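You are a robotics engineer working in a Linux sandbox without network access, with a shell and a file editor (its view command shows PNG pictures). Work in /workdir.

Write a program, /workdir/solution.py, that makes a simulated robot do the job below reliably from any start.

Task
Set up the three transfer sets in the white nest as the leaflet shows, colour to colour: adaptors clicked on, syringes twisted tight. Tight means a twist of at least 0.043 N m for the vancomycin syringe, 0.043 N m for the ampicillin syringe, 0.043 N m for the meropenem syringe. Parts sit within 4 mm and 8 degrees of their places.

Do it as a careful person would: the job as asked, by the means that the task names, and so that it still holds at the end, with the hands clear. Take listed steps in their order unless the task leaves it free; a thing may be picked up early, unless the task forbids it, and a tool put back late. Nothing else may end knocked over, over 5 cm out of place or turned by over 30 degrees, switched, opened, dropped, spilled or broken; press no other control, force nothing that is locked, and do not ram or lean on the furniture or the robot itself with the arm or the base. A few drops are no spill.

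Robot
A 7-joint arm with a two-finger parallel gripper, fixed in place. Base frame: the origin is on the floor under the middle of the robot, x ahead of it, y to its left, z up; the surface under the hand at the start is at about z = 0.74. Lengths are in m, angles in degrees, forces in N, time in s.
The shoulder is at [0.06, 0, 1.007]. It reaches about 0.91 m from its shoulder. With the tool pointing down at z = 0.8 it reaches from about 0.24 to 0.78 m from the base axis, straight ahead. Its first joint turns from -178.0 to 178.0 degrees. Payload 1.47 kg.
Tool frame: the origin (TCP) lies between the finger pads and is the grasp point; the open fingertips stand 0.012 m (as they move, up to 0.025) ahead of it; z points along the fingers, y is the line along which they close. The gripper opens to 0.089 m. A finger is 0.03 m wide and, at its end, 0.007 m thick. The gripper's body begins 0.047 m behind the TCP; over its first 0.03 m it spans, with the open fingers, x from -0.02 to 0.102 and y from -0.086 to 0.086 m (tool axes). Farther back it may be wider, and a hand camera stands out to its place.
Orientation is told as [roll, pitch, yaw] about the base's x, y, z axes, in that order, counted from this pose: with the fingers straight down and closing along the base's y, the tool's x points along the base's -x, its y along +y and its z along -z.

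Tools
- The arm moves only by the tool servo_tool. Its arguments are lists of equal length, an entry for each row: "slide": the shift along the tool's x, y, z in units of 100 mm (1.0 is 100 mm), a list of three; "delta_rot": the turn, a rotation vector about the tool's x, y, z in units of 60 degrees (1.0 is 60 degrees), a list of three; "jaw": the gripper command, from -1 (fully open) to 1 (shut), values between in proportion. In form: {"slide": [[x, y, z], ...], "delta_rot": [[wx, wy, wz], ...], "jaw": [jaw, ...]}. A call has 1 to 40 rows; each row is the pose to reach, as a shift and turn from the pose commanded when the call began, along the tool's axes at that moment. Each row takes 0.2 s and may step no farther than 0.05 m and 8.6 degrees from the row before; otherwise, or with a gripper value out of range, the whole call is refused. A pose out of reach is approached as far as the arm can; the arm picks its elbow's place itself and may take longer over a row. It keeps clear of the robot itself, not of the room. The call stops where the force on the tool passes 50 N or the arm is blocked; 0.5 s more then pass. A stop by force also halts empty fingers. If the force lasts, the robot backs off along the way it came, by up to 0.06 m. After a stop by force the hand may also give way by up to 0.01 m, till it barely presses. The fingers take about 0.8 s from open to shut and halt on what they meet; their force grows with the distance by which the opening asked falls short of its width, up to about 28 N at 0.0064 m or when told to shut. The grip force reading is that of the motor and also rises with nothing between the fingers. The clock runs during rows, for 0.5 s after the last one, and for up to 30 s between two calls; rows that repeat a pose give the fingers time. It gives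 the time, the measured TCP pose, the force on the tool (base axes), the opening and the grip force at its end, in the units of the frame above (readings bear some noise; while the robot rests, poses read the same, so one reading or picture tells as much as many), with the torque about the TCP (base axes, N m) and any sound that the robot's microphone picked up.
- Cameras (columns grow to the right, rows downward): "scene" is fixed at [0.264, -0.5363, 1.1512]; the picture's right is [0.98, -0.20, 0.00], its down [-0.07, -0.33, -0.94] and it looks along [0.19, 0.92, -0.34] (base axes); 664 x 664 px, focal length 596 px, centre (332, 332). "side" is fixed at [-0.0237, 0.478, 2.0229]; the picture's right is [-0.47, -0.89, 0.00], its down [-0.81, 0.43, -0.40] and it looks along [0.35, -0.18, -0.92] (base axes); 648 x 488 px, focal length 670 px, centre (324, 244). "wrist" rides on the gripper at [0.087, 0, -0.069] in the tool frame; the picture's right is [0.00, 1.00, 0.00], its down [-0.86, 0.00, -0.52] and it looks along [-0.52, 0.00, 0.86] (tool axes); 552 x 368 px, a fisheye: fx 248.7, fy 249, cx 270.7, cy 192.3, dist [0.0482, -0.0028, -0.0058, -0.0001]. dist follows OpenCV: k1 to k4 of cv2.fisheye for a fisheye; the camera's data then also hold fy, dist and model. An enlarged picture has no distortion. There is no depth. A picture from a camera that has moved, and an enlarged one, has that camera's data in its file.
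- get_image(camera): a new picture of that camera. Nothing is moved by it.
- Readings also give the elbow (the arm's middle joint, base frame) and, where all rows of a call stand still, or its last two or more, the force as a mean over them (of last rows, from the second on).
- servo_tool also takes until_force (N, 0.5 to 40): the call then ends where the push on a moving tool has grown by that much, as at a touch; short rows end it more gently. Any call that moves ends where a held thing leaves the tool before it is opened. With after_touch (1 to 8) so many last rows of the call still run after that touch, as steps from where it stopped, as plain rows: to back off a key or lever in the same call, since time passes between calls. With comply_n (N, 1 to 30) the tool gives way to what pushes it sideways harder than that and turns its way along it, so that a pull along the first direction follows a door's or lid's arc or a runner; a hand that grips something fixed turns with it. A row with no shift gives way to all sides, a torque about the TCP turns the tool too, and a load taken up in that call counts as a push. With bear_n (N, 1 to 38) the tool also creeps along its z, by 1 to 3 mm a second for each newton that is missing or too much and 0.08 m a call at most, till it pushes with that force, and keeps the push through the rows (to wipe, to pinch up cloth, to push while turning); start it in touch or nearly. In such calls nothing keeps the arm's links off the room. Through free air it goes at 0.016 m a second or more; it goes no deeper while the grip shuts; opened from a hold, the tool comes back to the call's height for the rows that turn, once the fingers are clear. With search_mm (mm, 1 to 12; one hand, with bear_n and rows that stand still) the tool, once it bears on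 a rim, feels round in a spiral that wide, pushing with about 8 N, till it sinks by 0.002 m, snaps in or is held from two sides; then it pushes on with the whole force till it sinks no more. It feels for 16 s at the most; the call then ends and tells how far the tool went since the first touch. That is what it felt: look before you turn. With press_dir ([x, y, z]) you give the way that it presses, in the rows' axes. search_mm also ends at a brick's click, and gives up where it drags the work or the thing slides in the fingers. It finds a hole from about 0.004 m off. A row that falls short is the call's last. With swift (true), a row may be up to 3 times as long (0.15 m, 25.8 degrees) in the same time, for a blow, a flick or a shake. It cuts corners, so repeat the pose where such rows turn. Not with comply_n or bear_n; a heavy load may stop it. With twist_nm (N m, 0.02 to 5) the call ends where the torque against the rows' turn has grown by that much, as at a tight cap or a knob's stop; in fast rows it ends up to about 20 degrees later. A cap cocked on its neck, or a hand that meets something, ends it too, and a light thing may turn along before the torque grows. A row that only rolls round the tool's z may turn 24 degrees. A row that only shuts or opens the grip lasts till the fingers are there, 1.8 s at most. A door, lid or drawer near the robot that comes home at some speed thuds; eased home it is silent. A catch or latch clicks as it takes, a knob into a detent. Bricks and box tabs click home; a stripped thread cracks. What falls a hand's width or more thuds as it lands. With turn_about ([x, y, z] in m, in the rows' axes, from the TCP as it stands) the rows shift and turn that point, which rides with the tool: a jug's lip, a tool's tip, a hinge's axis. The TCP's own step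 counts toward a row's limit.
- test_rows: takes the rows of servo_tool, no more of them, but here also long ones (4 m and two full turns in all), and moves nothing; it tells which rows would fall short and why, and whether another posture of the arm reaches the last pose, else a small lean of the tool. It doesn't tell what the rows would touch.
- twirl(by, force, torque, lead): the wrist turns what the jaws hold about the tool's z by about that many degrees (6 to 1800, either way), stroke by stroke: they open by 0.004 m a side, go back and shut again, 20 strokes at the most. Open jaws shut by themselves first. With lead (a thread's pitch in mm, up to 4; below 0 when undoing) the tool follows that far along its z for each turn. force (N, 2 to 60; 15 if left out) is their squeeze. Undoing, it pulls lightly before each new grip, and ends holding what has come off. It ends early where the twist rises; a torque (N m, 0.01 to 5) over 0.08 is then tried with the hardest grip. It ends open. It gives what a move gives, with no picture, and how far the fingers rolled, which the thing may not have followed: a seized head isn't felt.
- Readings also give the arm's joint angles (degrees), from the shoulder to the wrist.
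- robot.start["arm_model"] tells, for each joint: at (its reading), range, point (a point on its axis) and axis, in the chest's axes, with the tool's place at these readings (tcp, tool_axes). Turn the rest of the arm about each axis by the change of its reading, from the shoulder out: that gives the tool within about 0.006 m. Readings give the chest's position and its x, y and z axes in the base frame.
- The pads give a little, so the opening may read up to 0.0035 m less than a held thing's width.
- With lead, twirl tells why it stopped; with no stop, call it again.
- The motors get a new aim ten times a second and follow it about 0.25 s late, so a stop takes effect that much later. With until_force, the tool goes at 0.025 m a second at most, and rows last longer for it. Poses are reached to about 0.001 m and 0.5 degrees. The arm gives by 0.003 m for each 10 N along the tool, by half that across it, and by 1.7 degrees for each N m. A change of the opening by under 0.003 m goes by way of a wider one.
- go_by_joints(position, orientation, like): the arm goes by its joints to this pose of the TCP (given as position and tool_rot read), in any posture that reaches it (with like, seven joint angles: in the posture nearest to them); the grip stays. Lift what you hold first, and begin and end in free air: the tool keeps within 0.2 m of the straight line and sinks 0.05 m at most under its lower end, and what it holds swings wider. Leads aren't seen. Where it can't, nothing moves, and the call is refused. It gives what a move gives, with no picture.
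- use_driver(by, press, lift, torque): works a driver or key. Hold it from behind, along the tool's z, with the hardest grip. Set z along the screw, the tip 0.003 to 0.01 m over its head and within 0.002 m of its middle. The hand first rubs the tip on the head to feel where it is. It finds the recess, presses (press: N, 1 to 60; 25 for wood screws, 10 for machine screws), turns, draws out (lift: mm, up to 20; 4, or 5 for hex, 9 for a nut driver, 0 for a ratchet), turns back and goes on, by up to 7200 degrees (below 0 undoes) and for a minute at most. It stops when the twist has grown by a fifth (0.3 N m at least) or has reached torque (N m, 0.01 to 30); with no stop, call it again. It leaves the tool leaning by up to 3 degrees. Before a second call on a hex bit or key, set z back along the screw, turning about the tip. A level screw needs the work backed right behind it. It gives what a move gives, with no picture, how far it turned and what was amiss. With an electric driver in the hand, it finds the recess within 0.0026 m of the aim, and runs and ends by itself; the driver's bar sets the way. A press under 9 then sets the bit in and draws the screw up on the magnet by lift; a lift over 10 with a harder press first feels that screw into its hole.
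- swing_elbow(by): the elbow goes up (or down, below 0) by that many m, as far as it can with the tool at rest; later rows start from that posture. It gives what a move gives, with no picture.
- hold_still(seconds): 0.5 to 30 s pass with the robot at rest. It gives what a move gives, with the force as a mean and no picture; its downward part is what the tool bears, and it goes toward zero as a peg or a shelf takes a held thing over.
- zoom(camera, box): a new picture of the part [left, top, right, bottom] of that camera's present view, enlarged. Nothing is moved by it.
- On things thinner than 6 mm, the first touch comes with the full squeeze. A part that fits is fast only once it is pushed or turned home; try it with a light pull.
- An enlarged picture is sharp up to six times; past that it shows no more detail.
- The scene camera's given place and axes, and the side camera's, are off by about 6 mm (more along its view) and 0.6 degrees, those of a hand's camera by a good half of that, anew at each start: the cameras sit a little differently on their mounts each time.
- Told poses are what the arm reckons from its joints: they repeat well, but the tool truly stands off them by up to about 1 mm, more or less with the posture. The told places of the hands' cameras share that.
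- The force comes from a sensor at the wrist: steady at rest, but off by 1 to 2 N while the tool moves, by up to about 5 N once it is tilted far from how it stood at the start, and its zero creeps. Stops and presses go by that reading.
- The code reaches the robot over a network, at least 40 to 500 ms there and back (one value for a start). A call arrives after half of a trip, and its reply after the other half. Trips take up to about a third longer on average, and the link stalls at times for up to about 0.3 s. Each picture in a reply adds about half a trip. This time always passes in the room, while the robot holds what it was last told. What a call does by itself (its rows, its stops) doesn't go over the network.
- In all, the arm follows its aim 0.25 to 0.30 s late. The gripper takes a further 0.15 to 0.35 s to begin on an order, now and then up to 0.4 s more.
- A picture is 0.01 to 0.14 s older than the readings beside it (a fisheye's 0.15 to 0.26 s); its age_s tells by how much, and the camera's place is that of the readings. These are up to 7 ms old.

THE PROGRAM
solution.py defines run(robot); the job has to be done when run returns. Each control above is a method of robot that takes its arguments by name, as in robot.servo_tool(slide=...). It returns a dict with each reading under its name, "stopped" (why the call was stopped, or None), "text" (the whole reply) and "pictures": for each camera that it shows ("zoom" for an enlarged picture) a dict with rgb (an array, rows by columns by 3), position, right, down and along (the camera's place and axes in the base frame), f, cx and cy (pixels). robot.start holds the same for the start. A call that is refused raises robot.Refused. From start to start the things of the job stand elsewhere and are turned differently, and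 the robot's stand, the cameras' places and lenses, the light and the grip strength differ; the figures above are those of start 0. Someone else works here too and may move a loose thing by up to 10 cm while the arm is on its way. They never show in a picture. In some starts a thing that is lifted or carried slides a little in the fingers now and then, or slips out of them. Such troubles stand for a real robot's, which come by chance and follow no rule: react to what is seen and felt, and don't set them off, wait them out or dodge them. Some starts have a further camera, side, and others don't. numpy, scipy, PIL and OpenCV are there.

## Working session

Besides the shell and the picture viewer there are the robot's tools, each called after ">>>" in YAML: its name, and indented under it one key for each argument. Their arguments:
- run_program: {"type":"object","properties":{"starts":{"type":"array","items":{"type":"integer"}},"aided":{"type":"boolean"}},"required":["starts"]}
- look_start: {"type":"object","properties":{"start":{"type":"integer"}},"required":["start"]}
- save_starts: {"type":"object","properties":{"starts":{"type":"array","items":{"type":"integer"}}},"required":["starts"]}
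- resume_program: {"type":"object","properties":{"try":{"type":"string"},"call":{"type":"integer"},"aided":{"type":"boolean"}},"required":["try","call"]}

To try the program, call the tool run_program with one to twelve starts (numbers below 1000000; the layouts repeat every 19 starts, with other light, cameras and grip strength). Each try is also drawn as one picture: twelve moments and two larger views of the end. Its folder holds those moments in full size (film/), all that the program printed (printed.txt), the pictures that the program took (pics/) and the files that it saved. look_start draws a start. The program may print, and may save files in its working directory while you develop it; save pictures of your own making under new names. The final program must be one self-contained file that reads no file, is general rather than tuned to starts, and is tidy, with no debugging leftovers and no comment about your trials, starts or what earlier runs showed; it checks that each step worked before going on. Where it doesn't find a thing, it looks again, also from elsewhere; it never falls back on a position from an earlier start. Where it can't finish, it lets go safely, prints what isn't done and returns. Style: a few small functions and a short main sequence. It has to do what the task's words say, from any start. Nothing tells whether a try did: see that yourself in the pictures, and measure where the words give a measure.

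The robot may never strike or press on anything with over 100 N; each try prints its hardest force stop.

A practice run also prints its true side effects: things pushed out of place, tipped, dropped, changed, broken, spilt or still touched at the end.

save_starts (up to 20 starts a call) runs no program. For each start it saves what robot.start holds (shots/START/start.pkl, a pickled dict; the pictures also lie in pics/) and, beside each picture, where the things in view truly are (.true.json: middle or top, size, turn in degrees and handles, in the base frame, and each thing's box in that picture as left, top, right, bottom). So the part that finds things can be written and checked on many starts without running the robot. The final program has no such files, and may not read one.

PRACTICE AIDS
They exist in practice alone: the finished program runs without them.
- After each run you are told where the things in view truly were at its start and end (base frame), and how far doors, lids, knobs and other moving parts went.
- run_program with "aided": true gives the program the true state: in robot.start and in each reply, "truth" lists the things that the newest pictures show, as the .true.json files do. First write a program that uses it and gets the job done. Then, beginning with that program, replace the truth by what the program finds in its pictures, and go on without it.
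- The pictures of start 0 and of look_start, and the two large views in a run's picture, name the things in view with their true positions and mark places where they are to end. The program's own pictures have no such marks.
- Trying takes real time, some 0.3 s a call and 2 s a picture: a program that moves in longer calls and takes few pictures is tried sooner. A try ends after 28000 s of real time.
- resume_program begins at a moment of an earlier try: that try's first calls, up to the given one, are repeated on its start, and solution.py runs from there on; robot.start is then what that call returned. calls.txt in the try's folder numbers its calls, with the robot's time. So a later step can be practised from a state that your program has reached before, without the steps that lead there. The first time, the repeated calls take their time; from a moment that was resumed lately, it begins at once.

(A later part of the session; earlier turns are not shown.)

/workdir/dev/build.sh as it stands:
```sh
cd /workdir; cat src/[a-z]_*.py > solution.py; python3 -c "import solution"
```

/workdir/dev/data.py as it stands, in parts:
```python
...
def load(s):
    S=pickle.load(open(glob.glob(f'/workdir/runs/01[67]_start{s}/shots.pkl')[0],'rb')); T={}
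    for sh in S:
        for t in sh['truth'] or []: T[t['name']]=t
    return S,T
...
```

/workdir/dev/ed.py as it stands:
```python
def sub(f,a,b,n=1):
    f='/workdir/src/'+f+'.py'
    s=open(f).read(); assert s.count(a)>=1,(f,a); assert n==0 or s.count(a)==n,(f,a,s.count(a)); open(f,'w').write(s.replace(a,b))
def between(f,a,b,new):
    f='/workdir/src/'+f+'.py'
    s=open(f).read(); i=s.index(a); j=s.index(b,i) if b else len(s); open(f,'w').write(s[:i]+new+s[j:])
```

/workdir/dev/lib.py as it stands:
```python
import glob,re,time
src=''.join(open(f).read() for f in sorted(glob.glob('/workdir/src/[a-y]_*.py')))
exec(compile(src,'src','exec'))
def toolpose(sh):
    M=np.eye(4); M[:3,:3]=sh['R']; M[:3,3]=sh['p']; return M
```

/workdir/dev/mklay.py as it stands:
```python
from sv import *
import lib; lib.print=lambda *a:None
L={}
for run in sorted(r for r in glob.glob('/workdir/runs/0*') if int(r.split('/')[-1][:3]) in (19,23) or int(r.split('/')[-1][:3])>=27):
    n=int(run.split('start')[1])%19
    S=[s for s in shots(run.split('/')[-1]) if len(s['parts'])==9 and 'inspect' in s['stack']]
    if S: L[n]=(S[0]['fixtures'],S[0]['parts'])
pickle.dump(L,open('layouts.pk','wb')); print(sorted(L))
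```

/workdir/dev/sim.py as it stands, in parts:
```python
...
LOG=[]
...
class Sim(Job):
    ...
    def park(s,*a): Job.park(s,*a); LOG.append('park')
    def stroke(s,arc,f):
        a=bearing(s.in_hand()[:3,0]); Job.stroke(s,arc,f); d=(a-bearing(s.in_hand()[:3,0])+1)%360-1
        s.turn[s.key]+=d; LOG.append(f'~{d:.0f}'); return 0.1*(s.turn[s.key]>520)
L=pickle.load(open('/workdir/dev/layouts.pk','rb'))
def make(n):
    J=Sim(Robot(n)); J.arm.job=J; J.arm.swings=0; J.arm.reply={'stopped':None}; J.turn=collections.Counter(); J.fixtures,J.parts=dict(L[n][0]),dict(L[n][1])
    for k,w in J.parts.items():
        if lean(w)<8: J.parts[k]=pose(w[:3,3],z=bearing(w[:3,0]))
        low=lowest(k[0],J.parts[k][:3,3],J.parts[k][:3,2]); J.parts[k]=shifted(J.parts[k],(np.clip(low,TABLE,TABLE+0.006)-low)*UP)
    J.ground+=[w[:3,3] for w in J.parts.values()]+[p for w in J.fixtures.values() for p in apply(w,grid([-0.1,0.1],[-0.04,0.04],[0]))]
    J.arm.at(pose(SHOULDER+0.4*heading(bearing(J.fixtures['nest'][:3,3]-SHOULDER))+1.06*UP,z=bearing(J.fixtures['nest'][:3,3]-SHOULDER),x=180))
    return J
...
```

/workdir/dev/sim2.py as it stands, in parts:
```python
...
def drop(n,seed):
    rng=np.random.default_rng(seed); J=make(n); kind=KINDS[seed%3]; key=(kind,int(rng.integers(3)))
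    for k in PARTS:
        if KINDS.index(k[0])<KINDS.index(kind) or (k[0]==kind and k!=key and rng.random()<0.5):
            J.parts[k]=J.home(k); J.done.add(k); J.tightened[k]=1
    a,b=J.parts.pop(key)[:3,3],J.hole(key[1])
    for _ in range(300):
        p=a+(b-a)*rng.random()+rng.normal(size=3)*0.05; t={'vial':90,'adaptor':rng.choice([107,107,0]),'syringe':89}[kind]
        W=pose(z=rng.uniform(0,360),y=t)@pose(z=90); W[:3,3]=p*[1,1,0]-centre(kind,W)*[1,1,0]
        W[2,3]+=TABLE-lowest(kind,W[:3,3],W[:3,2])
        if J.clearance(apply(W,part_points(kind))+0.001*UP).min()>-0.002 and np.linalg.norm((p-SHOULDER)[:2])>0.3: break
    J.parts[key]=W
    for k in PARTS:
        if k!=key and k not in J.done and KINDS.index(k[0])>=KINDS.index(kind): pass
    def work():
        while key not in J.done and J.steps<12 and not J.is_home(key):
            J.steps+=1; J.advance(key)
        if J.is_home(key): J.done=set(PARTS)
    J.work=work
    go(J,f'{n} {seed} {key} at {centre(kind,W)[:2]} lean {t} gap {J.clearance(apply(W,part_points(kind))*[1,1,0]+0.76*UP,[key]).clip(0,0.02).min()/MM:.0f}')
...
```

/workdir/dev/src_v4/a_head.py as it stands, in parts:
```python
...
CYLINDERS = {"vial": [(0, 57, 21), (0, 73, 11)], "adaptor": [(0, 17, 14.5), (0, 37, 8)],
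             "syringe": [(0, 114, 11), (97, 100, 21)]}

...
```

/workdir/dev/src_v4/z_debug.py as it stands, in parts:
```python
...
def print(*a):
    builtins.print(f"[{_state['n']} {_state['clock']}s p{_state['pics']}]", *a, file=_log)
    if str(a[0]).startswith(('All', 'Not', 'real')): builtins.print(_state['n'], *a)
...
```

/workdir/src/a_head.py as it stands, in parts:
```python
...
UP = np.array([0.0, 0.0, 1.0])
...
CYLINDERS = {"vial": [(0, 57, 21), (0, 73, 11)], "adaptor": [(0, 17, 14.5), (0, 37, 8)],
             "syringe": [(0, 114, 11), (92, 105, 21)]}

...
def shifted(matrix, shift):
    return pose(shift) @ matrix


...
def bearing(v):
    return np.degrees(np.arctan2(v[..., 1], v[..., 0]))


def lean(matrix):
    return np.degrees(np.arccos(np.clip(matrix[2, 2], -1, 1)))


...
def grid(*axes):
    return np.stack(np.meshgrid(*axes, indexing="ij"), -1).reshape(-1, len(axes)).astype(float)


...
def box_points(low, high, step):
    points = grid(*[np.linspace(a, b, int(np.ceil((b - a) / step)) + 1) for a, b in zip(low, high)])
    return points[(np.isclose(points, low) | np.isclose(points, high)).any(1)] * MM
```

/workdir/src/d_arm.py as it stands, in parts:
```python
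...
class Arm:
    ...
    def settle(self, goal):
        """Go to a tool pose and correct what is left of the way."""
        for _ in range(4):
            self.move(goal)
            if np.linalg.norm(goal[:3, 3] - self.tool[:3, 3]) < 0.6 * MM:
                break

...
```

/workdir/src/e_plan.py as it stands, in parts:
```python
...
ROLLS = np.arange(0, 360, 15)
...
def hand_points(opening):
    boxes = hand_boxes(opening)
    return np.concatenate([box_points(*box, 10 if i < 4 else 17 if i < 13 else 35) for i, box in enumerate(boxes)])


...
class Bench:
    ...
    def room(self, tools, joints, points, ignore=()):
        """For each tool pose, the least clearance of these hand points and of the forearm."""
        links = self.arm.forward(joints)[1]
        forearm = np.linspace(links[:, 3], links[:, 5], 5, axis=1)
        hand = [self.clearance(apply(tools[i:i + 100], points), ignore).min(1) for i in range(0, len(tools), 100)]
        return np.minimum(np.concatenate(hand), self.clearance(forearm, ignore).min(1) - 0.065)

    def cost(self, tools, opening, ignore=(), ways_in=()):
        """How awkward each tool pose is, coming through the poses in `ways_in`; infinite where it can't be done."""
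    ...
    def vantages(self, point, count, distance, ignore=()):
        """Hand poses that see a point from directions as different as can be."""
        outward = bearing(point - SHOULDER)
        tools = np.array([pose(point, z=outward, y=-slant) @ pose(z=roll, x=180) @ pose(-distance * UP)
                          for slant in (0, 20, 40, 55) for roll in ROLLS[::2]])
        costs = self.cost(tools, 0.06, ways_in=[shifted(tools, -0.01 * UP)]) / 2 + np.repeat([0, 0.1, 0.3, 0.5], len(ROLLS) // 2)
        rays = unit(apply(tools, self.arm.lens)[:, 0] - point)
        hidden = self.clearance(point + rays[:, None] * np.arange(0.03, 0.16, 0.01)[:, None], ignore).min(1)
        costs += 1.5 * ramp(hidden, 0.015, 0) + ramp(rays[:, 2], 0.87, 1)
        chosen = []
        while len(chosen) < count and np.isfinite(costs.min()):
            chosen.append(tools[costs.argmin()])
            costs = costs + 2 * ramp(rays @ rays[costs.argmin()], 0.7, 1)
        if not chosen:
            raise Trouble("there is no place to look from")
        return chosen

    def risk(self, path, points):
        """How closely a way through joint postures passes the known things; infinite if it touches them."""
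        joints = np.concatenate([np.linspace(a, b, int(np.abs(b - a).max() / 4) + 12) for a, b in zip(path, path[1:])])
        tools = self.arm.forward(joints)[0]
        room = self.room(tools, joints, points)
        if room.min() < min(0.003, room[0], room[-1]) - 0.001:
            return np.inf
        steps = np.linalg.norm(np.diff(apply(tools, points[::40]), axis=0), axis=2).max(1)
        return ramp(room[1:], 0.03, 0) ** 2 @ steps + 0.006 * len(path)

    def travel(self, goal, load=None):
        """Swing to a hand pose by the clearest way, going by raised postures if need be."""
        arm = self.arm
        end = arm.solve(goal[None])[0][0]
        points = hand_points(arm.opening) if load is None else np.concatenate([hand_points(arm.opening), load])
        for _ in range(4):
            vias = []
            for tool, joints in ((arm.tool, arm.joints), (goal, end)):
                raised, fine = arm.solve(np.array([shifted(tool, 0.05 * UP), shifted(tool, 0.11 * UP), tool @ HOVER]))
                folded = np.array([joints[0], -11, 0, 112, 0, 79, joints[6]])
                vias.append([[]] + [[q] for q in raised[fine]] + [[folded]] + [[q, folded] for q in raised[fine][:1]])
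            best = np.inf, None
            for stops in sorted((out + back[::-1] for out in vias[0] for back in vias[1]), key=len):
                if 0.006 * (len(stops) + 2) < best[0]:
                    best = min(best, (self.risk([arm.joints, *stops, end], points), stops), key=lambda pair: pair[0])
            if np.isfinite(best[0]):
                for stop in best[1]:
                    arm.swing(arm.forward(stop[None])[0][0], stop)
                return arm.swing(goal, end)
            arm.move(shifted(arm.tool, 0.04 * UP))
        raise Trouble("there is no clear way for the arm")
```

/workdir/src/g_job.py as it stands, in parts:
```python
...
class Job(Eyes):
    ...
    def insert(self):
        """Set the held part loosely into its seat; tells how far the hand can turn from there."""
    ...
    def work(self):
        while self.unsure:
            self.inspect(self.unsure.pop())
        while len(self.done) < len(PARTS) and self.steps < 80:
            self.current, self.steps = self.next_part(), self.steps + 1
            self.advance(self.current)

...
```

```bash
cd /workdir/dev; export OMP_NUM_THREADS=1 OPENBLAS_NUM_THREADS=1; sed -i "s#glob.glob('/workdir/runs/0\*') if#[p[:-9] for p in glob.glob('/workdir/runs/0*/shots.pk')] if#" mklay.py; python3 mklay.py; sed -i 's/J.arm.reply={.stopped.:None}/J.arm.reply={"stopped":None}/' sim.py; python3 - <<'E'
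s=open('/workdir/dev/sim.py').read()
a=s.index('    def stroke(s,arc,f):'); b=s.index("L=pickle")
s=s[:a]+'''    def stroke(s,arc,f):
        k=s.key; a=s.turned[k]; Job.stroke(s,arc,f); LOG.append(f'~{s.turned[k]-a:.0f}'); return 0.1*(s.turned[k]>450)
'''+s[b:]
s=s.replace("J.tightened[k]=1","J.tightened[k]=1")
open('/workdir/dev/sim.py','w').write(s)
E
L=$(python3 -c "import pickle;print(*sorted(pickle.load(open('layouts.pk','rb'))))"); set -- $L; (python3 sim.py $(echo $L | cut -d' ' -f1-8) > /tmp/a.txt 2>&1 &  python3 sim.py $(echo $L | cut -d' ' -f9-) > /tmp/b.txt 2>&1; wait); cat /tmp/a.txt /tmp/b.txt
```

```text
[0, 1, 2, 3, 4, 5, 6, 7, 8, 9, 10, 11, 12, 13, 14, 15, 16, 17, 18]
0 ok 28s 90 v2:0 v1:0 v0:0 a0:0 a1:0 a2:10 s2:0 ~30 ~154 ~26 ~154 ~26 ~154 ~26 s0:20 ~30 ~154 ~26 ~154 ~26 ~154 ~26 s1:30 ~34 ~109 ~37 ~64 ~79 ~37 ~64 ~79 ~37
1 TROUBLE there is no clear way for the arm 18s 21 v0:0 v1:0 v2:0
2 ok 29s 88 v0:0 v2:0 v1:15 a0:0 a2:0 a1:0 s2:0 ~105 ~180 ~180 ~180 s1:0 ~135 ~154 ~26 ~154 ~26 s0:10 ~45 ~154 ~26 ~154 ~26 ~154 ~26
3 ok 25s 91 v1:15 v2:30 v0:60 a1:0 a0:0 a2:0 s0:0 ~105 ~180 ~180 ~180 s2:0 ~120 ~180 ~180 ~180 s1:0 ~135 ~64 ~79 ~37 ~64 ~79 ~37
4 ok 26s 87 v2:0 v0:0 v1:0 a1:0 a0:0 a2:0 s0:0 ~90 ~180 ~180 ~180 s2:0 ~105 ~180 ~180 ~180 s1:0 ~135 ~64 ~79 ~37 ~64 ~79 ~37
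5 ok 28s 86 v2:0 v0:0 v1:0 a0:0 a2:0 a1:0 s0:0 ~135 ~180 ~180 s1:0 ~135 ~94 ~86 ~94 ~86 s2:0 ~135 ~94 ~86 ~94 ~86
6 ok 25s 90 v1:0 v2:15 v0:0 a1:0 a0:0 a2:10 s2:0 ~15 ~169 ~11 ~169 ~11 ~169 ~11 s0:0 ~15 ~169 ~11 ~169 ~11 ~169 ~11 s1:0 ~15 ~64 ~79 ~37 ~64 ~79 ~37 ~64 ~79 ~37
7 ok 28s 88 v2:0 v0:0 v1:0 a2:0 a1:0 a0:0 s0:0 ~120 ~180 ~180 ~180 s2:0 ~105 ~180 ~180 ~180 s1:0 ~135 ~64 ~79 ~37 ~64 ~79 ~37
8 ok 37s 93 v2:0 v1:0 v0:90 park v0:60 a0:0 a1:0 a2:0 s0:0 ~180 ~180 ~180 s2:0 ~165 ~180 ~180 s1:10 ~30 ~64 ~79 ~37 ~64 ~79 ~37 ~64 ~79 ~37
9 ok 27s 88 v0:15 v1:0 v2:0 a0:10 a2:0 a1:0 s0:10 ~34 ~116 ~94 ~86 ~94 ~86 s2:0 ~165 ~180 ~180 s1:0 ~165 ~64 ~79 ~37 ~64 ~79 ~37
10 ok 26s 87 v0:0 v1:15 v2:0 a0:0 a1:0 a2:10 s1:0 ~135 ~180 ~180 s0:0 ~150 ~124 ~56 ~124 ~56 s2:0 ~135 ~94 ~86 ~94 ~86
11 ok 24s 85 v0:0 v1:0 v2:0 a2:0 a0:0 a1:0 s1:0 ~105 ~180 ~180 ~180 s2:10 ~45 ~154 ~26 ~154 ~26 ~154 ~26 s0:0 ~135 ~94 ~86 ~94 ~86
12 ok 23s 88 v0:0 v1:0 v2:45 a0:0 a2:0 a1:20 s0:0 ~150 ~180 ~180 s2:20 ~135 ~180 ~180 s1:0 ~150 ~64 ~79 ~37 ~64 ~79 ~37
13 ok 26s 91 v0:0 v2:0 v1:0 a2:0 a0:0 a1:10 s1:0 ~90 ~180 ~180 ~180 s0:0 ~45 ~64 ~79 ~37 ~64 ~79 ~37 ~64 ~79 ~37 s2:45 ~0 ~180 ~180 ~180
14 ok 27s 102 v0:15 v2:0 v1:15 a0:10 a1:0 a2:0 s0:10 ~49 !reach ~124 ~7 ~79 !reach ~94 ~7 ~79 !reach ~94 ~7 s2:0 ~15 ~169 ~11 ~169 ~11 ~169 ~11 s1:0 ~15 ~64 ~79 ~37 ~64 ~79 ~37 ~64 ~79 ~37
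15 ok 25s 97 v0:0 v2:0 v1:15 a1:0 a2:20 a0:0 s2:0 ~105 ~180 ~180 ~180 s0:60 ~0 ~15 ~180 ~180 ~180 s1:90 ~0 ~64 ~26 ~64 ~79 ~37 ~64 ~79 ~37 ~64 ~79 ~37
16 ok 29s 88 v1:0 v2:0 v0:0 a1:0 a2:0 a0:0 s1:0 ~15 ~169 ~11 ~169 ~11 ~169 ~11 s2:0 ~15 ~64 ~79 ~37 ~64 ~79 ~37 ~64 ~79 ~37 s0:0 ~15 ~180 ~180 ~180
17 ok 42s 99 v0:0 v1:0 v2:90 park v2:45 a0:0 a1:0 a2:0 s1:0 ~105 ~180 ~180 ~180 s0:0 ~135 ~94 ~86 ~94 ~86 s2:0 ~135 ~154 ~26 ~154 ~26
18 ok 47s 104 v2:0 v1:0 v0:0 a0:0 a1:0 a2:10 s2:0 ~15 ~169 ~11 ~169 ~11 ~169 ~11 s0:0 ~30 ~154 ~26 ~154 ~26 ~154 ~26 s1:110 park s1:70 ~0 ~64 ~79 ~37 ~64 ~79 ~37 ~64 ~79 ~37
```

```bash
cd /workdir/dev; export OMP_NUM_THREADS=1 OPENBLAS_NUM_THREADS=1; python3 - <<'E'
from ed import *
sub('a_head','(92, 105, 21)]}','(97, 100, 21)]}')
sub('a_head','''    points = grid(*[np.linspace(a, b, int(np.ceil((b - a) / step)) + 1) for a, b in zip(low, high)])''','''    points = grid(*map(np.linspace, low, high, np.ceil(np.subtract(high, low) / step).astype(int) + 1))''')
sub('e_plan','10 if i < 4 else 17 if i < 13 else 35','10 if i < 4 else (17, 17, 8) if i < 9 else 17 if i < 13 else 35')
E
cat > /tmp/d.py <<'E'
import sys; sys.path.insert(0,'/workdir/dev')
from sim import *
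import traceback
J=make(int(sys.argv[1]))
try: J.work(); print('ok',' '.join(LOG))
except Trouble:
    traceback.print_exc(limit=-5); print(LOG,J.current,J.key,J.arm.tool[:3,3],J.arm.joints)
    for k,w in J.parts.items(): print(k,w[:3,3],round(lean(w)))
    print({k:(w[:3,3],bearing(w[:3,0])) for k,w in J.fixtures.items()})
E
python3 /tmp/d.py 1 & python3 /tmp/d.py 4; wait
```

```text
ok v2:0 v0:0 v1:0 a1:0 a0:0 a2:0 s0:0 ~90 ~180 ~180 ~180 s2:0 ~105 ~180 ~180 ~180 s1:0 ~135 ~180 ~180
ok v0:0 v1:0 v2:0 a0:0 a1:10 a2:0 s0:10 ~124 ~41 !reach ~154 ~26 !reach ~154 ~26 s1:10 ~109 ~71 ~94 ~86 ~94 ~86 s2:0 ~135 ~180 ~180
```

```bash
cd /workdir/dev; export OMP_NUM_THREADS=1 OPENBLAS_NUM_THREADS=1; sed 's/^J=make/CYLINDERS["syringe"][1]=(92,105,21)\nJ=make/' /tmp/d.py > /tmp/d2.py; python3 /tmp/d2.py 1
```

```text
['v0:0', 'v1:0', 'v2:0'] ('adaptor', 0) None [0.461 0.419 1.022] [  46.23    20.838    0.      80.894    0.002   78.264 -120.012]
('syringe', 0) [0.448 0.083 0.741] 0
('adaptor', 0) [0.46  0.418 0.743] 11
('syringe', 1) [0.398 0.403 0.741] 0
('adaptor', 1) [0.611 0.448 0.74 ] 0
('syringe', 2) [0.513 0.379 0.742] 0
('adaptor', 2) [ 0.526 -0.019  0.742] 0
('vial', 0) [0.75  0.084 0.751] 0
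('vial', 1) [0.735 0.01  0.751] 0
('vial', 2) [ 0.721 -0.064  0.751] 0
{'board': (array([0.493, 0.246, 0.74 ]), np.float64(-46.100415031293785)), 'leaflet': (array([0.814, 0.269, 0.74 ]), np.float64(-44.58345166087362)), 'nest': (array([0.729, 0.011, 0.74 ]), np.float64(-101.10241369476427))}Traceback (most recent call last):
  File "/tmp/d2.py", line 6, in <module>
    try: J.work(); print('ok',' '.join(LOG))
         ~~~~~~^^
  File "src", line 1512, in work
  File "src", line 1479, in advance
  File "/workdir/dev/sim.py", line 33, in inspect
    for t in s.vantages(anchor(key[0],s.parts[key]),2,0.11,s.stack(key[1]) if s.in_nest(key) else [key]): s.arm.opening=0.06; s.travel(t)
                                                                                                                              ~~~~~~~~^^^
  File "src", line 1061, in travel
lib.Trouble: there is no clear way for the arm
```

```bash
cd /workdir/dev; export OMP_NUM_THREADS=1 OPENBLAS_NUM_THREADS=1; python3 - <<'E'
from ed import *
sub('e_plan','def risk(self, path, points):','def risk(self, path, points, slack):')
sub('e_plan','room[0], room[-1]) - 0.001:','room[0], room[-1]) - slack:')
sub('e_plan','''        for _ in range(4):
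            vias = []''','''        for slack in (0.001, 0.001, 0.0025, 0.004):
            vias = []''')
sub('e_plan','end], points), stops)','end], points, slack), stops)')
sub('e_plan','''        costs = self.cost(tools, 0.06, ways_in=[shifted(tools, -0.01 * UP)]) / 2 + np.repeat([0, 0.1, 0.3, 0.5], len(ROLLS) // 2)
''','''        costs = self.cost(tools, 0.07, ways_in=[shifted(tools, rise * UP) for rise in (-0.01, 0.02)]) / 2
        costs += np.repeat([0, 0.1, 0.3, 0.5], len(ROLLS) // 2)
''')
E
python3 /tmp/d2.py 1; L=$(seq 0 18); (python3 sim.py $(echo $L | cut -d' ' -f1-10) > /tmp/a.txt 2>&1 &  python3 sim.py $(echo $L | cut -d' ' -f11-) > /tmp/b.txt 2>&1; wait); cat /tmp/a.txt /tmp/b.txt | sed -E 's/( ~[0-9]+)+/ ~/g'; sh build.sh
```

```text
ok v0:0 v1:0 v2:0 a0:0 a1:10 a2:0 s0:10 ~124 ~41 !reach ~154 ~26 !reach ~154 ~26 s1:10 ~109 ~71 ~94 ~86 ~94 ~86 s2:0 ~135 ~94 ~86 ~94 ~86
0 ok 30s 86 v2:0 v1:0 v0:0 a0:0 a1:0 a2:10 s2:0 ~ s0:20 ~ s1:30 ~
1 ok 34s 91 v0:0 v1:0 v2:0 a0:0 a1:10 a2:0 s0:10 ~ !reach ~ !reach ~ s1:10 ~ s2:0 ~
2 ok 27s 81 v0:0 v2:0 v1:15 a0:0 a2:0 a1:0 s2:0 ~ s1:0 ~ s0:10 ~
3 ok 26s 86 v1:15 v2:30 v0:60 a1:0 a0:0 a2:0 s0:0 ~ s2:0 ~ s1:0 ~
4 ok 27s 82 v2:0 v0:0 v1:0 a1:0 a0:0 a2:0 s0:0 ~ s2:0 ~ s1:0 ~
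5 ok 27s 83 v2:0 v0:0 v1:0 a0:0 a2:0 a1:0 s0:0 ~ s1:0 ~ s2:0 ~
6 ok 26s 88 v1:0 v2:15 v0:0 a0:0 a1:0 a2:10 s2:0 ~ s0:0 ~ s1:0 ~
7 ok 28s 84 v2:0 v0:0 v1:0 a2:0 a1:0 a0:0 s0:0 ~ s2:0 ~ s1:0 ~
8 ok 37s 88 v2:0 v1:0 v0:90 park v0:60 a0:0 a1:0 a2:0 s0:0 ~ s2:0 ~ s1:10 ~
9 ok 28s 84 v0:15 v1:0 v2:0 a0:10 a2:0 a1:0 s0:10 ~ s2:0 ~ s1:0 ~
10 ok 31s 80 v0:0 v2:15 v1:15 a0:0 a1:0 a2:10 s1:0 ~ s0:0 ~ s2:0 ~
11 ok 29s 78 v0:0 v1:0 v2:0 a2:0 a0:0 a1:0 s1:0 ~ s2:0 ~ s0:0 ~
12 ok 26s 84 v0:0 v1:0 v2:45 a0:0 a2:0 a1:20 s0:0 ~ s1:0 ~ s2:0 ~
13 ok 27s 85 v0:0 v2:0 v1:0 a2:0 a0:0 a1:10 s1:0 ~ s0:0 ~ s2:45 ~
14 ok 28s 100 v0:15 v2:0 v1:15 a0:10 a1:0 a2:0 s0:10 ~ !reach ~ !reach ~ !reach ~ s2:0 ~ s1:0 ~
15 ok 25s 89 v0:0 v2:0 v1:15 a1:0 a2:20 a0:0 s2:0 ~ s0:60 ~ s1:90 ~
16 ok 28s 88 v1:0 v2:0 v0:0 a1:0 a2:0 a0:0 s1:0 ~ s2:0 ~ s0:0 ~
17 ok 35s 89 v0:0 v1:0 v2:90 park v2:45 a0:0 a1:0 a2:0 s1:0 ~ s0:0 ~ s2:0 ~
18 ok 43s 98 v2:0 v1:0 v0:0 a0:0 a1:0 a2:10 s2:0 ~ s0:0 ~ s1:110 park s1:70 ~
```

>>> run_program:
  starts: [38,41,42,43,44,45,48,50,39,46,51,53]
  aided: true

```text
start 38: the program ran to its end; ended at 2349 s after 1289 calls; force stops 0; side effects: none; picture: runs/032_start38/film.png
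truly, at the start (base frame, m): vial nest middle [0.468, 0.022, 0.755], turned -176.0 degrees; open vancomycin vial middle [0.429, 0.159, 0.776], turned -133.0 degrees; open ampicillin vial middle [0.428, 0.531, 0.776], turned -113.0 degrees; open meropenem vial middle [0.551, 0.163, 0.776], turned -167.0 degrees; blue vial adaptor middle [0.333, 0.262, 0.758], turned -158.0 degrees; vancomycin syringe middle [0.625, 0.53, 0.797], turned 11.0 degrees; green vial adaptor middle [0.422, 0.423, 0.764], turned 21.0 degrees; ampicillin syringe middle [0.717, 0.473, 0.797], turned -167.0 degrees; red vial adaptor middle [0.634, 0.315, 0.761], turned 115.0 degrees; meropenem syringe middle [0.464, 0.314, 0.803], turned -169.0 degrees; transfer batch leaflet middle [0.762, 0.141, 0.873], turned -90.0 degrees
truly, at the end (base frame, m): vial nest middle [0.468, 0.022, 0.755], turned -176.0 degrees; open vancomycin vial middle [0.544, 0.022, 0.787], turned -158.0 degrees; open ampicillin vial middle [0.468, 0.016, 0.787], turned -168.0 degrees; open meropenem vial middle [0.393, 0.011, 0.787], turned -178.0 degrees; blue vial adaptor middle [0.425, 0.097, 0.751], turned -145.0 degrees; vancomycin syringe middle [0.625, 0.53, 0.797], turned 11.0 degrees; green vial adaptor middle [0.468, 0.016, 0.832], turned -34.0 degrees; ampicillin syringe middle [0.717, 0.473, 0.797], turned -167.0 degrees; red vial adaptor middle [0.393, 0.011, 0.832], turned -59.0 degrees; meropenem syringe middle [0.464, 0.314, 0.803], turned -169.0 degrees; transfer set board middle [0.52, 0.375, 0.763], turned -90.0 degrees
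1289 Not done: blue adaptor, blue syringe, green syringe, red syringe
1289 real 2971 cpu 310

start 41: the program ran to its end; ended at 1090 s after 657 calls; force stops 0; side effects: none; picture: runs/032_start41/film.png
truly, at the start (base frame, m): vial nest middle [0.491, 0.406, 0.755], turned 135.0 degrees; open vancomycin vial middle [0.307, 0.806, 0.776], turned -178.0 degrees; open ampicillin vial middle [0.362, 0.606, 0.78], turned -100.0 degrees; open meropenem vial middle [0.182, 0.754, 0.779], turned 118.0 degrees; blue vial adaptor middle [0.146, 0.418, 0.758], turned -114.0 degrees; vancomycin syringe middle [0.407, 0.56, 0.797], turned 172.0 degrees; green vial adaptor middle [0.08, 0.544, 0.758], turned -145.0 degrees; ampicillin syringe middle [0.235, 0.364, 0.797], turned -92.0 degrees; red vial adaptor middle [0.279, 0.418, 0.758], turned 148.0 degrees; meropenem syringe middle [0.187, 0.511, 0.803], turned -102.0 degrees
truly, at the end (base frame, m): vial nest middle [0.491, 0.406, 0.755], turned 135.0 degrees; open vancomycin vial middle [0.54, 0.349, 0.787], turned 18.0 degrees; open ampicillin vial middle [0.486, 0.403, 0.787], turned -9.0 degrees; open meropenem vial middle [0.433, 0.455, 0.787], turned -86.0 degrees; blue vial adaptor middle [0.54, 0.349, 0.832], turned -23.0 degrees; vancomycin syringe middle [0.539, 0.349, 0.9], turned -44.0 degrees; green vial adaptor middle [0.486, 0.403, 0.832], turned 122.0 degrees; ampicillin syringe middle [0.486, 0.402, 0.9], turned 135.0 degrees; red vial adaptor middle [0.433, 0.455, 0.832], turned -102.0 degrees; meropenem syringe middle [0.433, 0.455, 0.9], turned -44.0 degrees; transfer set board middle [0.209, 0.597, 0.763], turned -45.0 degrees; transfer batch leaflet middle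 [0.544, 0.615, 0.873], turned -45.0 degrees
657 All three sets are fitted and tight.
657 real 1675 cpu 125

start 42: the program ran to its end; ended at 1164 s after 622 calls; force stops 0; side effects: none; picture: runs/032_start42/film.png
truly, at the start (base frame, m): vial nest middle [0.634, 0.047, 0.755], turned 122.0 degrees; open vancomycin vial middle [0.281, 0.257, 0.776], turned 73.0 degrees; open ampicillin vial middle [0.242, 0.39, 0.776], turned 142.0 degrees; open meropenem vial middle [0.381, 0.279, 0.782], turned 148.0 degrees; blue vial adaptor middle [0.484, 0.417, 0.758], turned 154.0 degrees; vancomycin syringe middle [0.423, 0.094, 0.797], turned -43.0 degrees; green vial adaptor middle [0.362, 0.515, 0.758], turned -91.0 degrees; ampicillin syringe middle [0.489, 0.501, 0.797], turned -109.0 degrees; red vial adaptor middle [0.649, 0.203, 0.758], turned -78.0 degrees; meropenem syringe middle [0.279, 0.338, 0.797], turned -136.0 degrees; transfer set board middle [0.421, 0.315, 0.763], turned -45.0 degrees
truly, at the end (base frame, m): vial nest middle [0.634, 0.047, 0.755], turned 122.0 degrees; open vancomycin vial middle [0.668, -0.02, 0.787], turned -1.0 degrees; open ampicillin vial middle [0.63, 0.044, 0.787], turned -50.0 degrees; open meropenem vial middle [0.589, 0.108, 0.787], turned -68.0 degrees; blue vial adaptor middle [0.668, -0.02, 0.832], turned 97.0 degrees; vancomycin syringe middle [0.668, -0.02, 0.9], turned -58.0 degrees; green vial adaptor middle [0.63, 0.044, 0.832], turned 165.0 degrees; ampicillin syringe middle [0.629, 0.044, 0.9], turned 122.0 degrees; red vial adaptor middle [0.589, 0.108, 0.832], turned 103.0 degrees; meropenem syringe middle [0.589, 0.108, 0.9], turned -58.0 degrees; transfer set board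 middle [0.421, 0.315, 0.763], turned -45.0 degrees; transfer batch leaflet middle [0.798, 0.268, 0.873], turned -44.0 degrees
622 All three sets are fitted and tight.
622 real 1605 cpu 111

start 43: the program ran to its end; ended at 875 s after 664 calls; force stops 0; side effects: none; picture: runs/032_start43/film.png
truly, at the start (base frame, m): vial nest middle [0.569, 0.077, 0.755], turned -96.0 degrees; open vancomycin vial middle [0.391, 0.144, 0.776], turned 3.0 degrees; open ampicillin vial middle [0.298, 0.421, 0.776], turned -25.0 degrees; open meropenem vial middle [0.231, 0.351, 0.776], turned 30.0 degrees; blue vial adaptor middle [0.383, 0.298, 0.764], turned -47.0 degrees; vancomycin syringe middle [0.646, 0.245, 0.797], turned -71.0 degrees; green vial adaptor middle [0.542, 0.478, 0.758], turned 40.0 degrees; ampicillin syringe middle [0.32, 0.211, 0.797], turned -140.0 degrees; red vial adaptor middle [0.68, 0.175, 0.758], turned -26.0 degrees; meropenem syringe middle [0.388, 0.515, 0.797], turned -35.0 degrees; transfer set board middle [0.434, 0.315, 0.763], turned -45.0 degrees
truly, at the end (base frame, m): vial nest middle [0.569, 0.077, 0.755], turned -96.0 degrees; open vancomycin vial middle [0.391, 0.144, 0.776], turned 3.0 degrees; open ampicillin vial middle [0.298, 0.421, 0.776], turned -25.0 degrees; open meropenem vial middle [0.231, 0.351, 0.776], turned 30.0 degrees; blue vial adaptor middle [0.383, 0.298, 0.764], turned -47.0 degrees; vancomycin syringe middle [0.646, 0.245, 0.797], turned -71.0 degrees; green vial adaptor middle [0.542, 0.478, 0.758], turned 40.0 degrees; ampicillin syringe middle [0.32, 0.211, 0.797], turned -140.0 degrees; red vial adaptor middle [0.68, 0.175, 0.758], turned -26.0 degrees; meropenem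 syringe middle [0.388, 0.515, 0.797], turned -35.0 degrees; transfer set board middle [0.434, 0.315, 0.763], turned -45.0 degrees; transfer batch leaflet middle [0.775, 0.312, 0.873], turned -43.0 degrees
664 Not done: blue vial, green vial, red vial, blue adaptor, green adaptor, red adaptor, blue syringe, green syringe, red syringe
664 real 1267 cpu 142

start 44: the program ran to its end; ended at 1031 s after 552 calls; force stops 0; side effects: none; picture: runs/032_start44/film.png
truly, at the start (base frame, m): vial nest middle [0.433, 0.408, 0.755], turned 59.0 degrees; open vancomycin vial middle [0.21, 0.59, 0.782], turned -102.0 degrees; open ampicillin vial middle [0.307, 0.449, 0.776], turned -138.0 degrees; open meropenem vial middle [0.059, 0.777, 0.776], turned 172.0 degrees; blue vial adaptor middle [0.221, 0.476, 0.758], turned 7.0 degrees; vancomycin syringe middle [0.262, 0.544, 0.797], turned 174.0 degrees; green vial adaptor middle [0.365, 0.578, 0.758], turned 31.0 degrees; ampicillin syringe middle [0.144, 0.532, 0.797], turned 18.0 degrees; red vial adaptor middle [0.151, 0.668, 0.764], turned -35.0 degrees; meropenem syringe middle [0.3, 0.625, 0.803], turned -93.0 degrees
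truly, at the end (base frame, m): vial nest middle [0.433, 0.408, 0.755], turned 59.0 degrees; open vancomycin vial middle [0.389, 0.348, 0.787], turned -143.0 degrees; open ampicillin vial middle [0.427, 0.411, 0.787], turned 105.0 degrees; open meropenem vial middle [0.466, 0.476, 0.787], turned 39.0 degrees; blue vial adaptor middle [0.389, 0.348, 0.832], turned -69.0 degrees; vancomycin syringe middle [0.389, 0.348, 0.9], turned 60.0 degrees; green vial adaptor middle [0.427, 0.411, 0.832], turned -14.0 degrees; ampicillin syringe middle [0.428, 0.411, 0.9], turned -120.0 degrees; red vial adaptor middle [0.466, 0.476, 0.832], turned -172.0 degrees; meropenem syringe middle [0.466, 0.476, 0.9], turned 60.0 degrees
552 All three sets are fitted and tight.
552 real 1457 cpu 78

start 45: the program ran to its end; ended at 800 s after 468 calls; force stops 0; side effects: none; picture: runs/032_start45/film.png
truly, at the start (base frame, m): vial nest middle [0.603, 0.088, 0.755], turned -71.0 degrees; open vancomycin vial middle [0.715, 0.166, 0.776], turned -47.0 degrees; open ampicillin vial middle [0.668, 0.213, 0.776], turned 133.0 degrees; open meropenem vial middle [0.355, 0.482, 0.776], turned 16.0 degrees; blue vial adaptor middle [0.504, 0.502, 0.758], turned 144.0 degrees; vancomycin syringe middle [0.473, 0.55, 0.797], turned 67.0 degrees; green vial adaptor middle [0.453, 0.171, 0.761], turned -129.0 degrees; ampicillin syringe middle [0.204, 0.353, 0.797], turned 69.0 degrees; red vial adaptor middle [0.329, 0.293, 0.764], turned 13.0 degrees; meropenem syringe middle [0.274, 0.406, 0.797], turned 106.0 degrees; transfer set board middle [0.421, 0.315, 0.763], turned -45.0 degrees; transfer batch leaflet middle [0.756, 0.332, 0.873], turned -45.0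 degrees
truly, at the end (base frame, m): vial nest middle [0.603, 0.088, 0.755], turned -71.0 degrees; open vancomycin vial middle [0.585, 0.161, 0.787], turned -43.0 degrees; open ampicillin vial middle [0.609, 0.089, 0.787], turned 63.0 degrees; open meropenem vial middle [0.633, 0.019, 0.787], turned 130.0 degrees; blue vial adaptor middle [0.585, 0.161, 0.832], turned -167.0 degrees; vancomycin syringe middle [0.585, 0.161, 0.9], turned -72.0 degrees; green vial adaptor middle [0.609, 0.089, 0.832], turned 159.0 degrees; ampicillin syringe middle [0.609, 0.089, 0.9], turned -71.0 degrees; red vial adaptor middle [0.633, 0.019, 0.832], turned 136.0 degrees; meropenem syringe middle [0.633, 0.018, 0.9], turned 108.0 degrees; transfer set board middle [0.421, 0.315, 0.763], turned -45.0 degrees
468 All three sets are fitted and tight.
468 real 1271 cpu 80

start 48: the program ran to its end; ended at 809 s after 464 calls; force stops 0; side effects: none; picture: runs/032_start48/film.png
truly, at the start (base frame, m): vial nest middle [0.565, 0.086, 0.755], turned -104.0 degrees; open vancomycin vial middle [0.444, 0.116, 0.776], turned 109.0 degrees; open ampicillin vial middle [0.549, 0.498, 0.78], turned 106.0 degrees; open meropenem vial middle [0.383, 0.367, 0.776], turned -89.0 degrees; blue vial adaptor middle [0.435, 0.366, 0.764], turned 168.0 degrees; vancomycin syringe middle [0.561, 0.436, 0.803], turned -4.0 degrees; green vial adaptor middle [0.408, 0.463, 0.762], turned -9.0 degrees; ampicillin syringe middle [0.406, 0.31, 0.797], turned -66.0 degrees; red vial adaptor middle [0.638, 0.41, 0.758], turned -51.0 degrees; meropenem syringe middle [0.433, 0.517, 0.797], turned 37.0 degrees
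truly, at the end (base frame, m): vial nest middle [0.565, 0.086, 0.755], turned -104.0 degrees; open vancomycin vial middle [0.589, 0.158, 0.787], turned 53.0 degrees; open ampicillin vial middle [0.571, 0.085, 0.787], turned 4.0 degrees; open meropenem vial middle [0.554, 0.012, 0.787], turned 79.0 degrees; blue vial adaptor middle [0.589, 0.158, 0.832], turned 80.0 degrees; vancomycin syringe middle [0.588, 0.158, 0.9], turned -103.0 degrees; green vial adaptor middle [0.571, 0.085, 0.832], turned 98.0 degrees; ampicillin syringe middle [0.57, 0.085, 0.9], turned 77.0 degrees; red vial adaptor middle [0.554, 0.012, 0.832], turned -78.0 degrees; meropenem syringe middle [0.553, 0.011, 0.9], turned -103.0 degrees; transfer batch leaflet middle [0.763, 0.116, 0.873], turned -89.0 degrees
464 All three sets are fitted and tight.
464 real 1220 cpu 75

start 50: the program ran to its end; ended at 861 s after 525 calls; force stops 0; side effects: none; picture: runs/032_start50/film.png
truly, at the start (base frame, m): vial nest middle [0.616, 0.088, 0.755], turned -113.0 degrees; open vancomycin vial middle [0.469, 0.191, 0.776], turned 12.0 degrees; open ampicillin vial middle [0.631, 0.294, 0.779], turned -164.0 degrees; open meropenem vial middle [0.658, 0.602, 0.776], turned 112.0 degrees; blue vial adaptor middle [0.423, 0.46, 0.758], turned -65.0 degrees; vancomycin syringe middle [0.569, 0.263, 0.797], turned 97.0 degrees; green vial adaptor middle [0.554, 0.573, 0.758], turned 142.0 degrees; ampicillin syringe middle [0.397, 0.292, 0.797], turned 11.0 degrees; red vial adaptor middle [0.515, 0.367, 0.764], turned 21.0 degrees; meropenem syringe middle [0.413, 0.349, 0.797], turned 118.0 degrees; transfer batch leaflet middle [0.818, 0.233, 0.873], turned -91.0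 degrees
truly, at the end (base frame, m): vial nest middle [0.616, 0.088, 0.755], turned -113.0 degrees; open vancomycin vial middle [0.651, 0.156, 0.787], turned -23.0 degrees; open ampicillin vial middle [0.621, 0.087, 0.787], turned 132.0 degrees; open meropenem vial middle [0.593, 0.018, 0.787], turned 47.0 degrees; blue vial adaptor middle [0.651, 0.156, 0.832], turned -163.0 degrees; vancomycin syringe middle [0.651, 0.155, 0.9], turned -113.0 degrees; green vial adaptor middle [0.621, 0.087, 0.832], turned 46.0 degrees; ampicillin syringe middle [0.621, 0.086, 0.9], turned -112.0 degrees; red vial adaptor middle [0.593, 0.017, 0.832], turned -75.0 degrees; meropenem syringe middle [0.592, 0.017, 0.9], turned -112.0 degrees; transfer batch leaflet middle [0.818, 0.233, 0.873], turned -91.0 degrees
525 All three sets are fitted and tight.
525 real 1286 cpu 91

start 39: the program ran to its end; ended at 861 s after 664 calls; force stops 0; side effects: none; picture: runs/032_start39/film.png
truly, at the start (base frame, m): vial nest middle [0.728, 0.012, 0.755], turned -101.0 degrees; open vancomycin vial middle [0.406, 0.124, 0.776], turned -52.0 degrees; open ampicillin vial middle [0.567, 0.092, 0.776], turned 103.0 degrees; open meropenem vial middle [0.355, 0.243, 0.782], turned 65.0 degrees; blue vial adaptor middle [0.461, 0.419, 0.758], turned -135.0 degrees; vancomycin syringe middle [0.447, 0.083, 0.797], turned 20.0 degrees; green vial adaptor middle [0.61, 0.447, 0.758], turned 99.0 degrees; ampicillin syringe middle [0.398, 0.402, 0.797], turned 43.0 degrees; red vial adaptor middle [0.525, -0.02, 0.758], turned -158.0 degrees; meropenem syringe middle [0.513, 0.378, 0.797], turned 19.0 degrees
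truly, at the end (base frame, m): vial nest middle [0.728, 0.012, 0.755], turned -101.0 degrees; open vancomycin vial middle [0.406, 0.124, 0.776], turned -52.0 degrees; open ampicillin vial middle [0.567, 0.092, 0.776], turned 103.0 degrees; open meropenem vial middle [0.355, 0.243, 0.782], turned 65.0 degrees; blue vial adaptor middle [0.461, 0.419, 0.758], turned -135.0 degrees; vancomycin syringe middle [0.447, 0.083, 0.797], turned 20.0 degrees; green vial adaptor middle [0.61, 0.447, 0.758], turned 99.0 degrees; ampicillin syringe middle [0.398, 0.402, 0.797], turned 43.0 degrees; red vial adaptor middle [0.525, -0.02, 0.758], turned -158.0 degrees; meropenem syringe middle [0.513, 0.378, 0.797], turned 19.0 degrees; transfer set board middle [0.491, 0.244, 0.763], turned -45.0 degrees
664 Not done: blue vial, green vial, red vial, blue adaptor, green adaptor, red adaptor, blue syringe, green syringe, red syringe
664 real 1263 cpu 143

start 46: the program ran to its end; ended at 1032 s after 559 calls; force stops 0; side effects: none; picture: runs/032_start46/film.png
truly, at the start (base frame, m): vial nest middle [0.578, 0.062, 0.755], turned -140.0 degrees; open vancomycin vial middle [0.33, 0.183, 0.761], turned -50.0 degrees; open ampicillin vial middle [0.446, 0.426, 0.776], turned 170.0 degrees; open meropenem vial middle [0.356, 0.343, 0.776], turned -164.0 degrees; blue vial adaptor middle [0.552, 0.197, 0.764], turned -138.0 degrees; vancomycin syringe middle [0.486, 0.117, 0.803], turned -57.0 degrees; green vial adaptor middle [0.531, 0.4, 0.758], turned -142.0 degrees; ampicillin syringe middle [0.774, 0.063, 0.797], turned -2.0 degrees; red vial adaptor middle [0.726, -0.03, 0.758], turned 56.0 degrees; meropenem syringe middle [0.417, 0.277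, 0.803], turned -24.0 degrees; transfer set board middle [0.491, 0.244, 0.763], turned -45.0 degrees
truly, at the end (base frame, m): vial nest middle [0.578, 0.062, 0.755], turned -140.0 degrees; open vancomycin vial middle [0.64, 0.106, 0.787], turned -97.0 degrees; open ampicillin vial middle [0.583, 0.057, 0.787], turned 49.0 degrees; open meropenem vial middle [0.525, 0.009, 0.787], turned 28.0 degrees; blue vial adaptor middle [0.64, 0.106, 0.832], turned 108.0 degrees; vancomycin syringe middle [0.64, 0.107, 0.9], turned -140.0 degrees; green vial adaptor middle [0.583, 0.058, 0.832], turned 95.0 degrees; ampicillin syringe middle [0.583, 0.058, 0.9], turned -139.0 degrees; red vial adaptor middle [0.525, 0.009, 0.832], turned -23.0 degrees; meropenem syringe middle [0.525, 0.009, 0.9], turned -140.0 degrees; transfer set board middle [0.491, 0.244, 0.763], turned -45.0 degrees
559 All three sets are fitted and tight.
559 real 1441 cpu 109

start 51: the program ran to its end; ended at 887 s after 505 calls; force stops 0; side effects: none; picture: runs/032_start51/film.png
truly, at the start (base frame, m): vial nest middle [0.691, 0.005, 0.755], turned 123.0 degrees; open vancomycin vial middle [0.441, 0.298, 0.782], turned -127.0 degrees; open ampicillin vial middle [0.391, 0.379, 0.776], turned 4.0 degrees; open meropenem vial middle [0.49, 0.153, 0.782], turned -42.0 degrees; blue vial adaptor middle [0.384, 0.162, 0.758], turned 87.0 degrees; vancomycin syringe middle [0.451, 0.425, 0.797], turned 53.0 degrees; green vial adaptor middle [0.608, 0.385, 0.758], turned -163.0 degrees; ampicillin syringe middle [0.334, 0.309, 0.797], turned -157.0 degrees; red vial adaptor middle [0.541, 0.197, 0.764], turned 7.0 degrees; meropenem syringe middle [0.616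, 0.327, 0.779], turned 28.0 degrees; transfer set board middle [0.491, 0.244, 0.763], turned -45.0 degrees
truly, at the end (base frame, m): vial nest middle [0.691, 0.005, 0.755], turned 123.0 degrees; open vancomycin vial middle [0.727, -0.062, 0.787], turned 56.0 degrees; open ampicillin vial middle [0.686, 0.002, 0.787], turned -19.0 degrees; open meropenem vial middle [0.645, 0.065, 0.787], turned 160.0 degrees; blue vial adaptor middle [0.727, -0.062, 0.832], turned -77.0 degrees; vancomycin syringe middle [0.727, -0.062, 0.9], turned 123.0 degrees; green vial adaptor middle [0.686, 0.002, 0.832], turned -104.0 degrees; ampicillin syringe middle [0.686, 0.001, 0.9], turned -57.0 degrees; red vial adaptor middle [0.645, 0.065, 0.832], turned -157.0 degrees; meropenem syringe middle [0.645, 0.065, 0.9], turned 123.0 degrees; transfer set board middle [0.491, 0.244, 0.763], turned -45.0 degrees
505 All three sets are fitted and tight.
505 real 1382 cpu 90

start 53: the program ran to its end; ended at 1143 s after 536 calls; force stops 0; side effects: none; picture: runs/032_start53/film.png
truly, at the start (base frame, m): vial nest middle [0.69, -0.04, 0.755], turned -90.0 degrees; open vancomycin vial middle [0.6, -0.042, 0.776], turned -108.0 degrees; open ampicillin vial middle [0.766, -0.069, 0.776], turned 0.0 degrees; open meropenem vial middle [0.529, 0.302, 0.776], turned 76.0 degrees; blue vial adaptor middle [0.596, 0.015, 0.758], turned -30.0 degrees; vancomycin syringe middle [0.881, 0.294, 0.797], turned 125.0 degrees; green vial adaptor middle [0.64, 0.406, 0.758], turned 167.0 degrees; ampicillin syringe middle [0.623, 0.047, 0.754], turned 107.0 degrees; red vial adaptor middle [0.765, 0.383, 0.758], turned -59.0 degrees; meropenem syringe middle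 [0.532, 0.23, 0.797], turned -116.0 degrees
truly, at the end (base frame, m): vial nest middle [0.69, -0.04, 0.755], turned -90.0 degrees; open vancomycin vial middle [0.697, 0.036, 0.787], turned 149.0 degrees; open ampicillin vial middle [0.697, -0.039, 0.787], turned 130.0 degrees; open meropenem vial middle [0.697, -0.114, 0.787], turned 160.0 degrees; blue vial adaptor middle [0.697, 0.036, 0.832], turned -89.0 degrees; vancomycin syringe middle [0.696, 0.036, 0.9], turned -89.0 degrees; green vial adaptor middle [0.697, -0.039, 0.832], turned -55.0 degrees; ampicillin syringe middle [0.697, -0.039, 0.9], turned -89.0 degrees; red vial adaptor middle [0.697, -0.114, 0.832], turned 78.0 degrees; meropenem syringe middle [0.697, -0.114, 0.9], turned -89.0 degrees
536 All three sets are fitted and tight.
536 real 1545 cpu 89
```

```bash
cd /workdir; head -32 runs/032_start43/log.txt | cut -c1-170; echo; grep -E "Looking|nest support" runs/032_start39/log.txt | cut -c1-100 | head -12; grep -hE "nest support" runs/032_*/log.txt runs/027_*/log.txt| awk '{printf "%s ", $NF}'
```

```text
[4 3.9s p1] nest 0.91
[4 3.9s p1] board 0.55
[41 43.5s p13] board 0.82
[41 43.5s p13] leaflet 0.71
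[41 43.5s p13] nest 0.59
[41 43.5s p13] adaptor 0 0.75 1213
[41 43.5s p13] syringe 0 0.7 904
[41 43.5s p13] vial 0 0.5 687
[41 43.5s p13] adaptor 1 0.75 1201
[41 43.5s p13] syringe 1 0.69 1017
[41 43.5s p13] vial 1 0.62 896
[41 43.5s p13] syringe 2 0.78 1206
[41 43.5s p13] adaptor 2 0.66 1004
[41 43.5s p13] vial 2 0.53 826
[51 69.1s p16]    nest support 0.6
[51 69.1s p16] Looking again: the nest is not where it seemed to be.
[89 107.8s p29] board 0.79
[89 107.8s p29] leaflet 0.69
[89 107.8s p29] nest 0.56
[89 107.8s p29]    moved nest err [-2.8  5. ] yaw 0.1 at [0.569 0.077]
[89 107.8s p29] adaptor 0 0.69 1256
[89 107.8s p29] syringe 0 0.68 949
[89 107.8s p29] vial 0 0.39 706
[89 107.8s p29] adaptor 1 0.69 1291
[89 107.8s p29] syringe 1 0.67 1084
[89 107.8s p29] vial 1 0.56 934
[89 107.8s p29] syringe 2 0.71 1191
[89 107.8s p29] adaptor 2 0.61 992
[89 107.8s p29] vial 2 0.49 800
[99 131.5s p32]    nest support 0.6
[99 131.5s p32] Looking again: the nest is not where it seemed to be.
[146 179.4s p48] board 0.75

[51 67.5s p16]    nest support 0.53
[51 67.5s p16] Looking again: the nest is not where it seemed to be.
[99 129.4s p32]    nest support 0.54
[99 129.4s p32] Looking again: the nest is not where it seemed to be.
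[156 204.8s p51]    nest support 0.61
[156 204.8s p51] Looking again: the nest is not where it seemed to be.
[223 292.1s p73]    nest support 0.68
[223 292.1s p73] Looking again: the nest is not where it seemed to be.
[271 351.8s p89]    nest support 0.53
[271 351.8s p89] Looking again: the nest is not where it seemed to be.
[319 414.3s p105]    nest support 0.53
[319 414.3s p105] Looking again: the nest is not where it seemed to be.
0.94 0.92 0.93 0.92 0.92 0.9 0.92 0.91 0.92 0.91 0.93 0.53 0.54 0.61 0.68 0.53 0.53 0.53 0.65 0.54 0.59 0.61 0.62 0.92 0.91 0.89 0.93 0.92 0.92 0.6 0.6 0.6 0.57 0.6 0.6 0.6 0.57 0.6 0.6 0.57 0.57 0.92 0.93 0.94 0.93 0.94 0.94 0.9 0.93 0.94 0.88 0.84 0.83 0.94 0.94 0.94 0.93 0.94 0.94 0.93 0.94 0.89 0.93 0.94 0.94 0.93 
```

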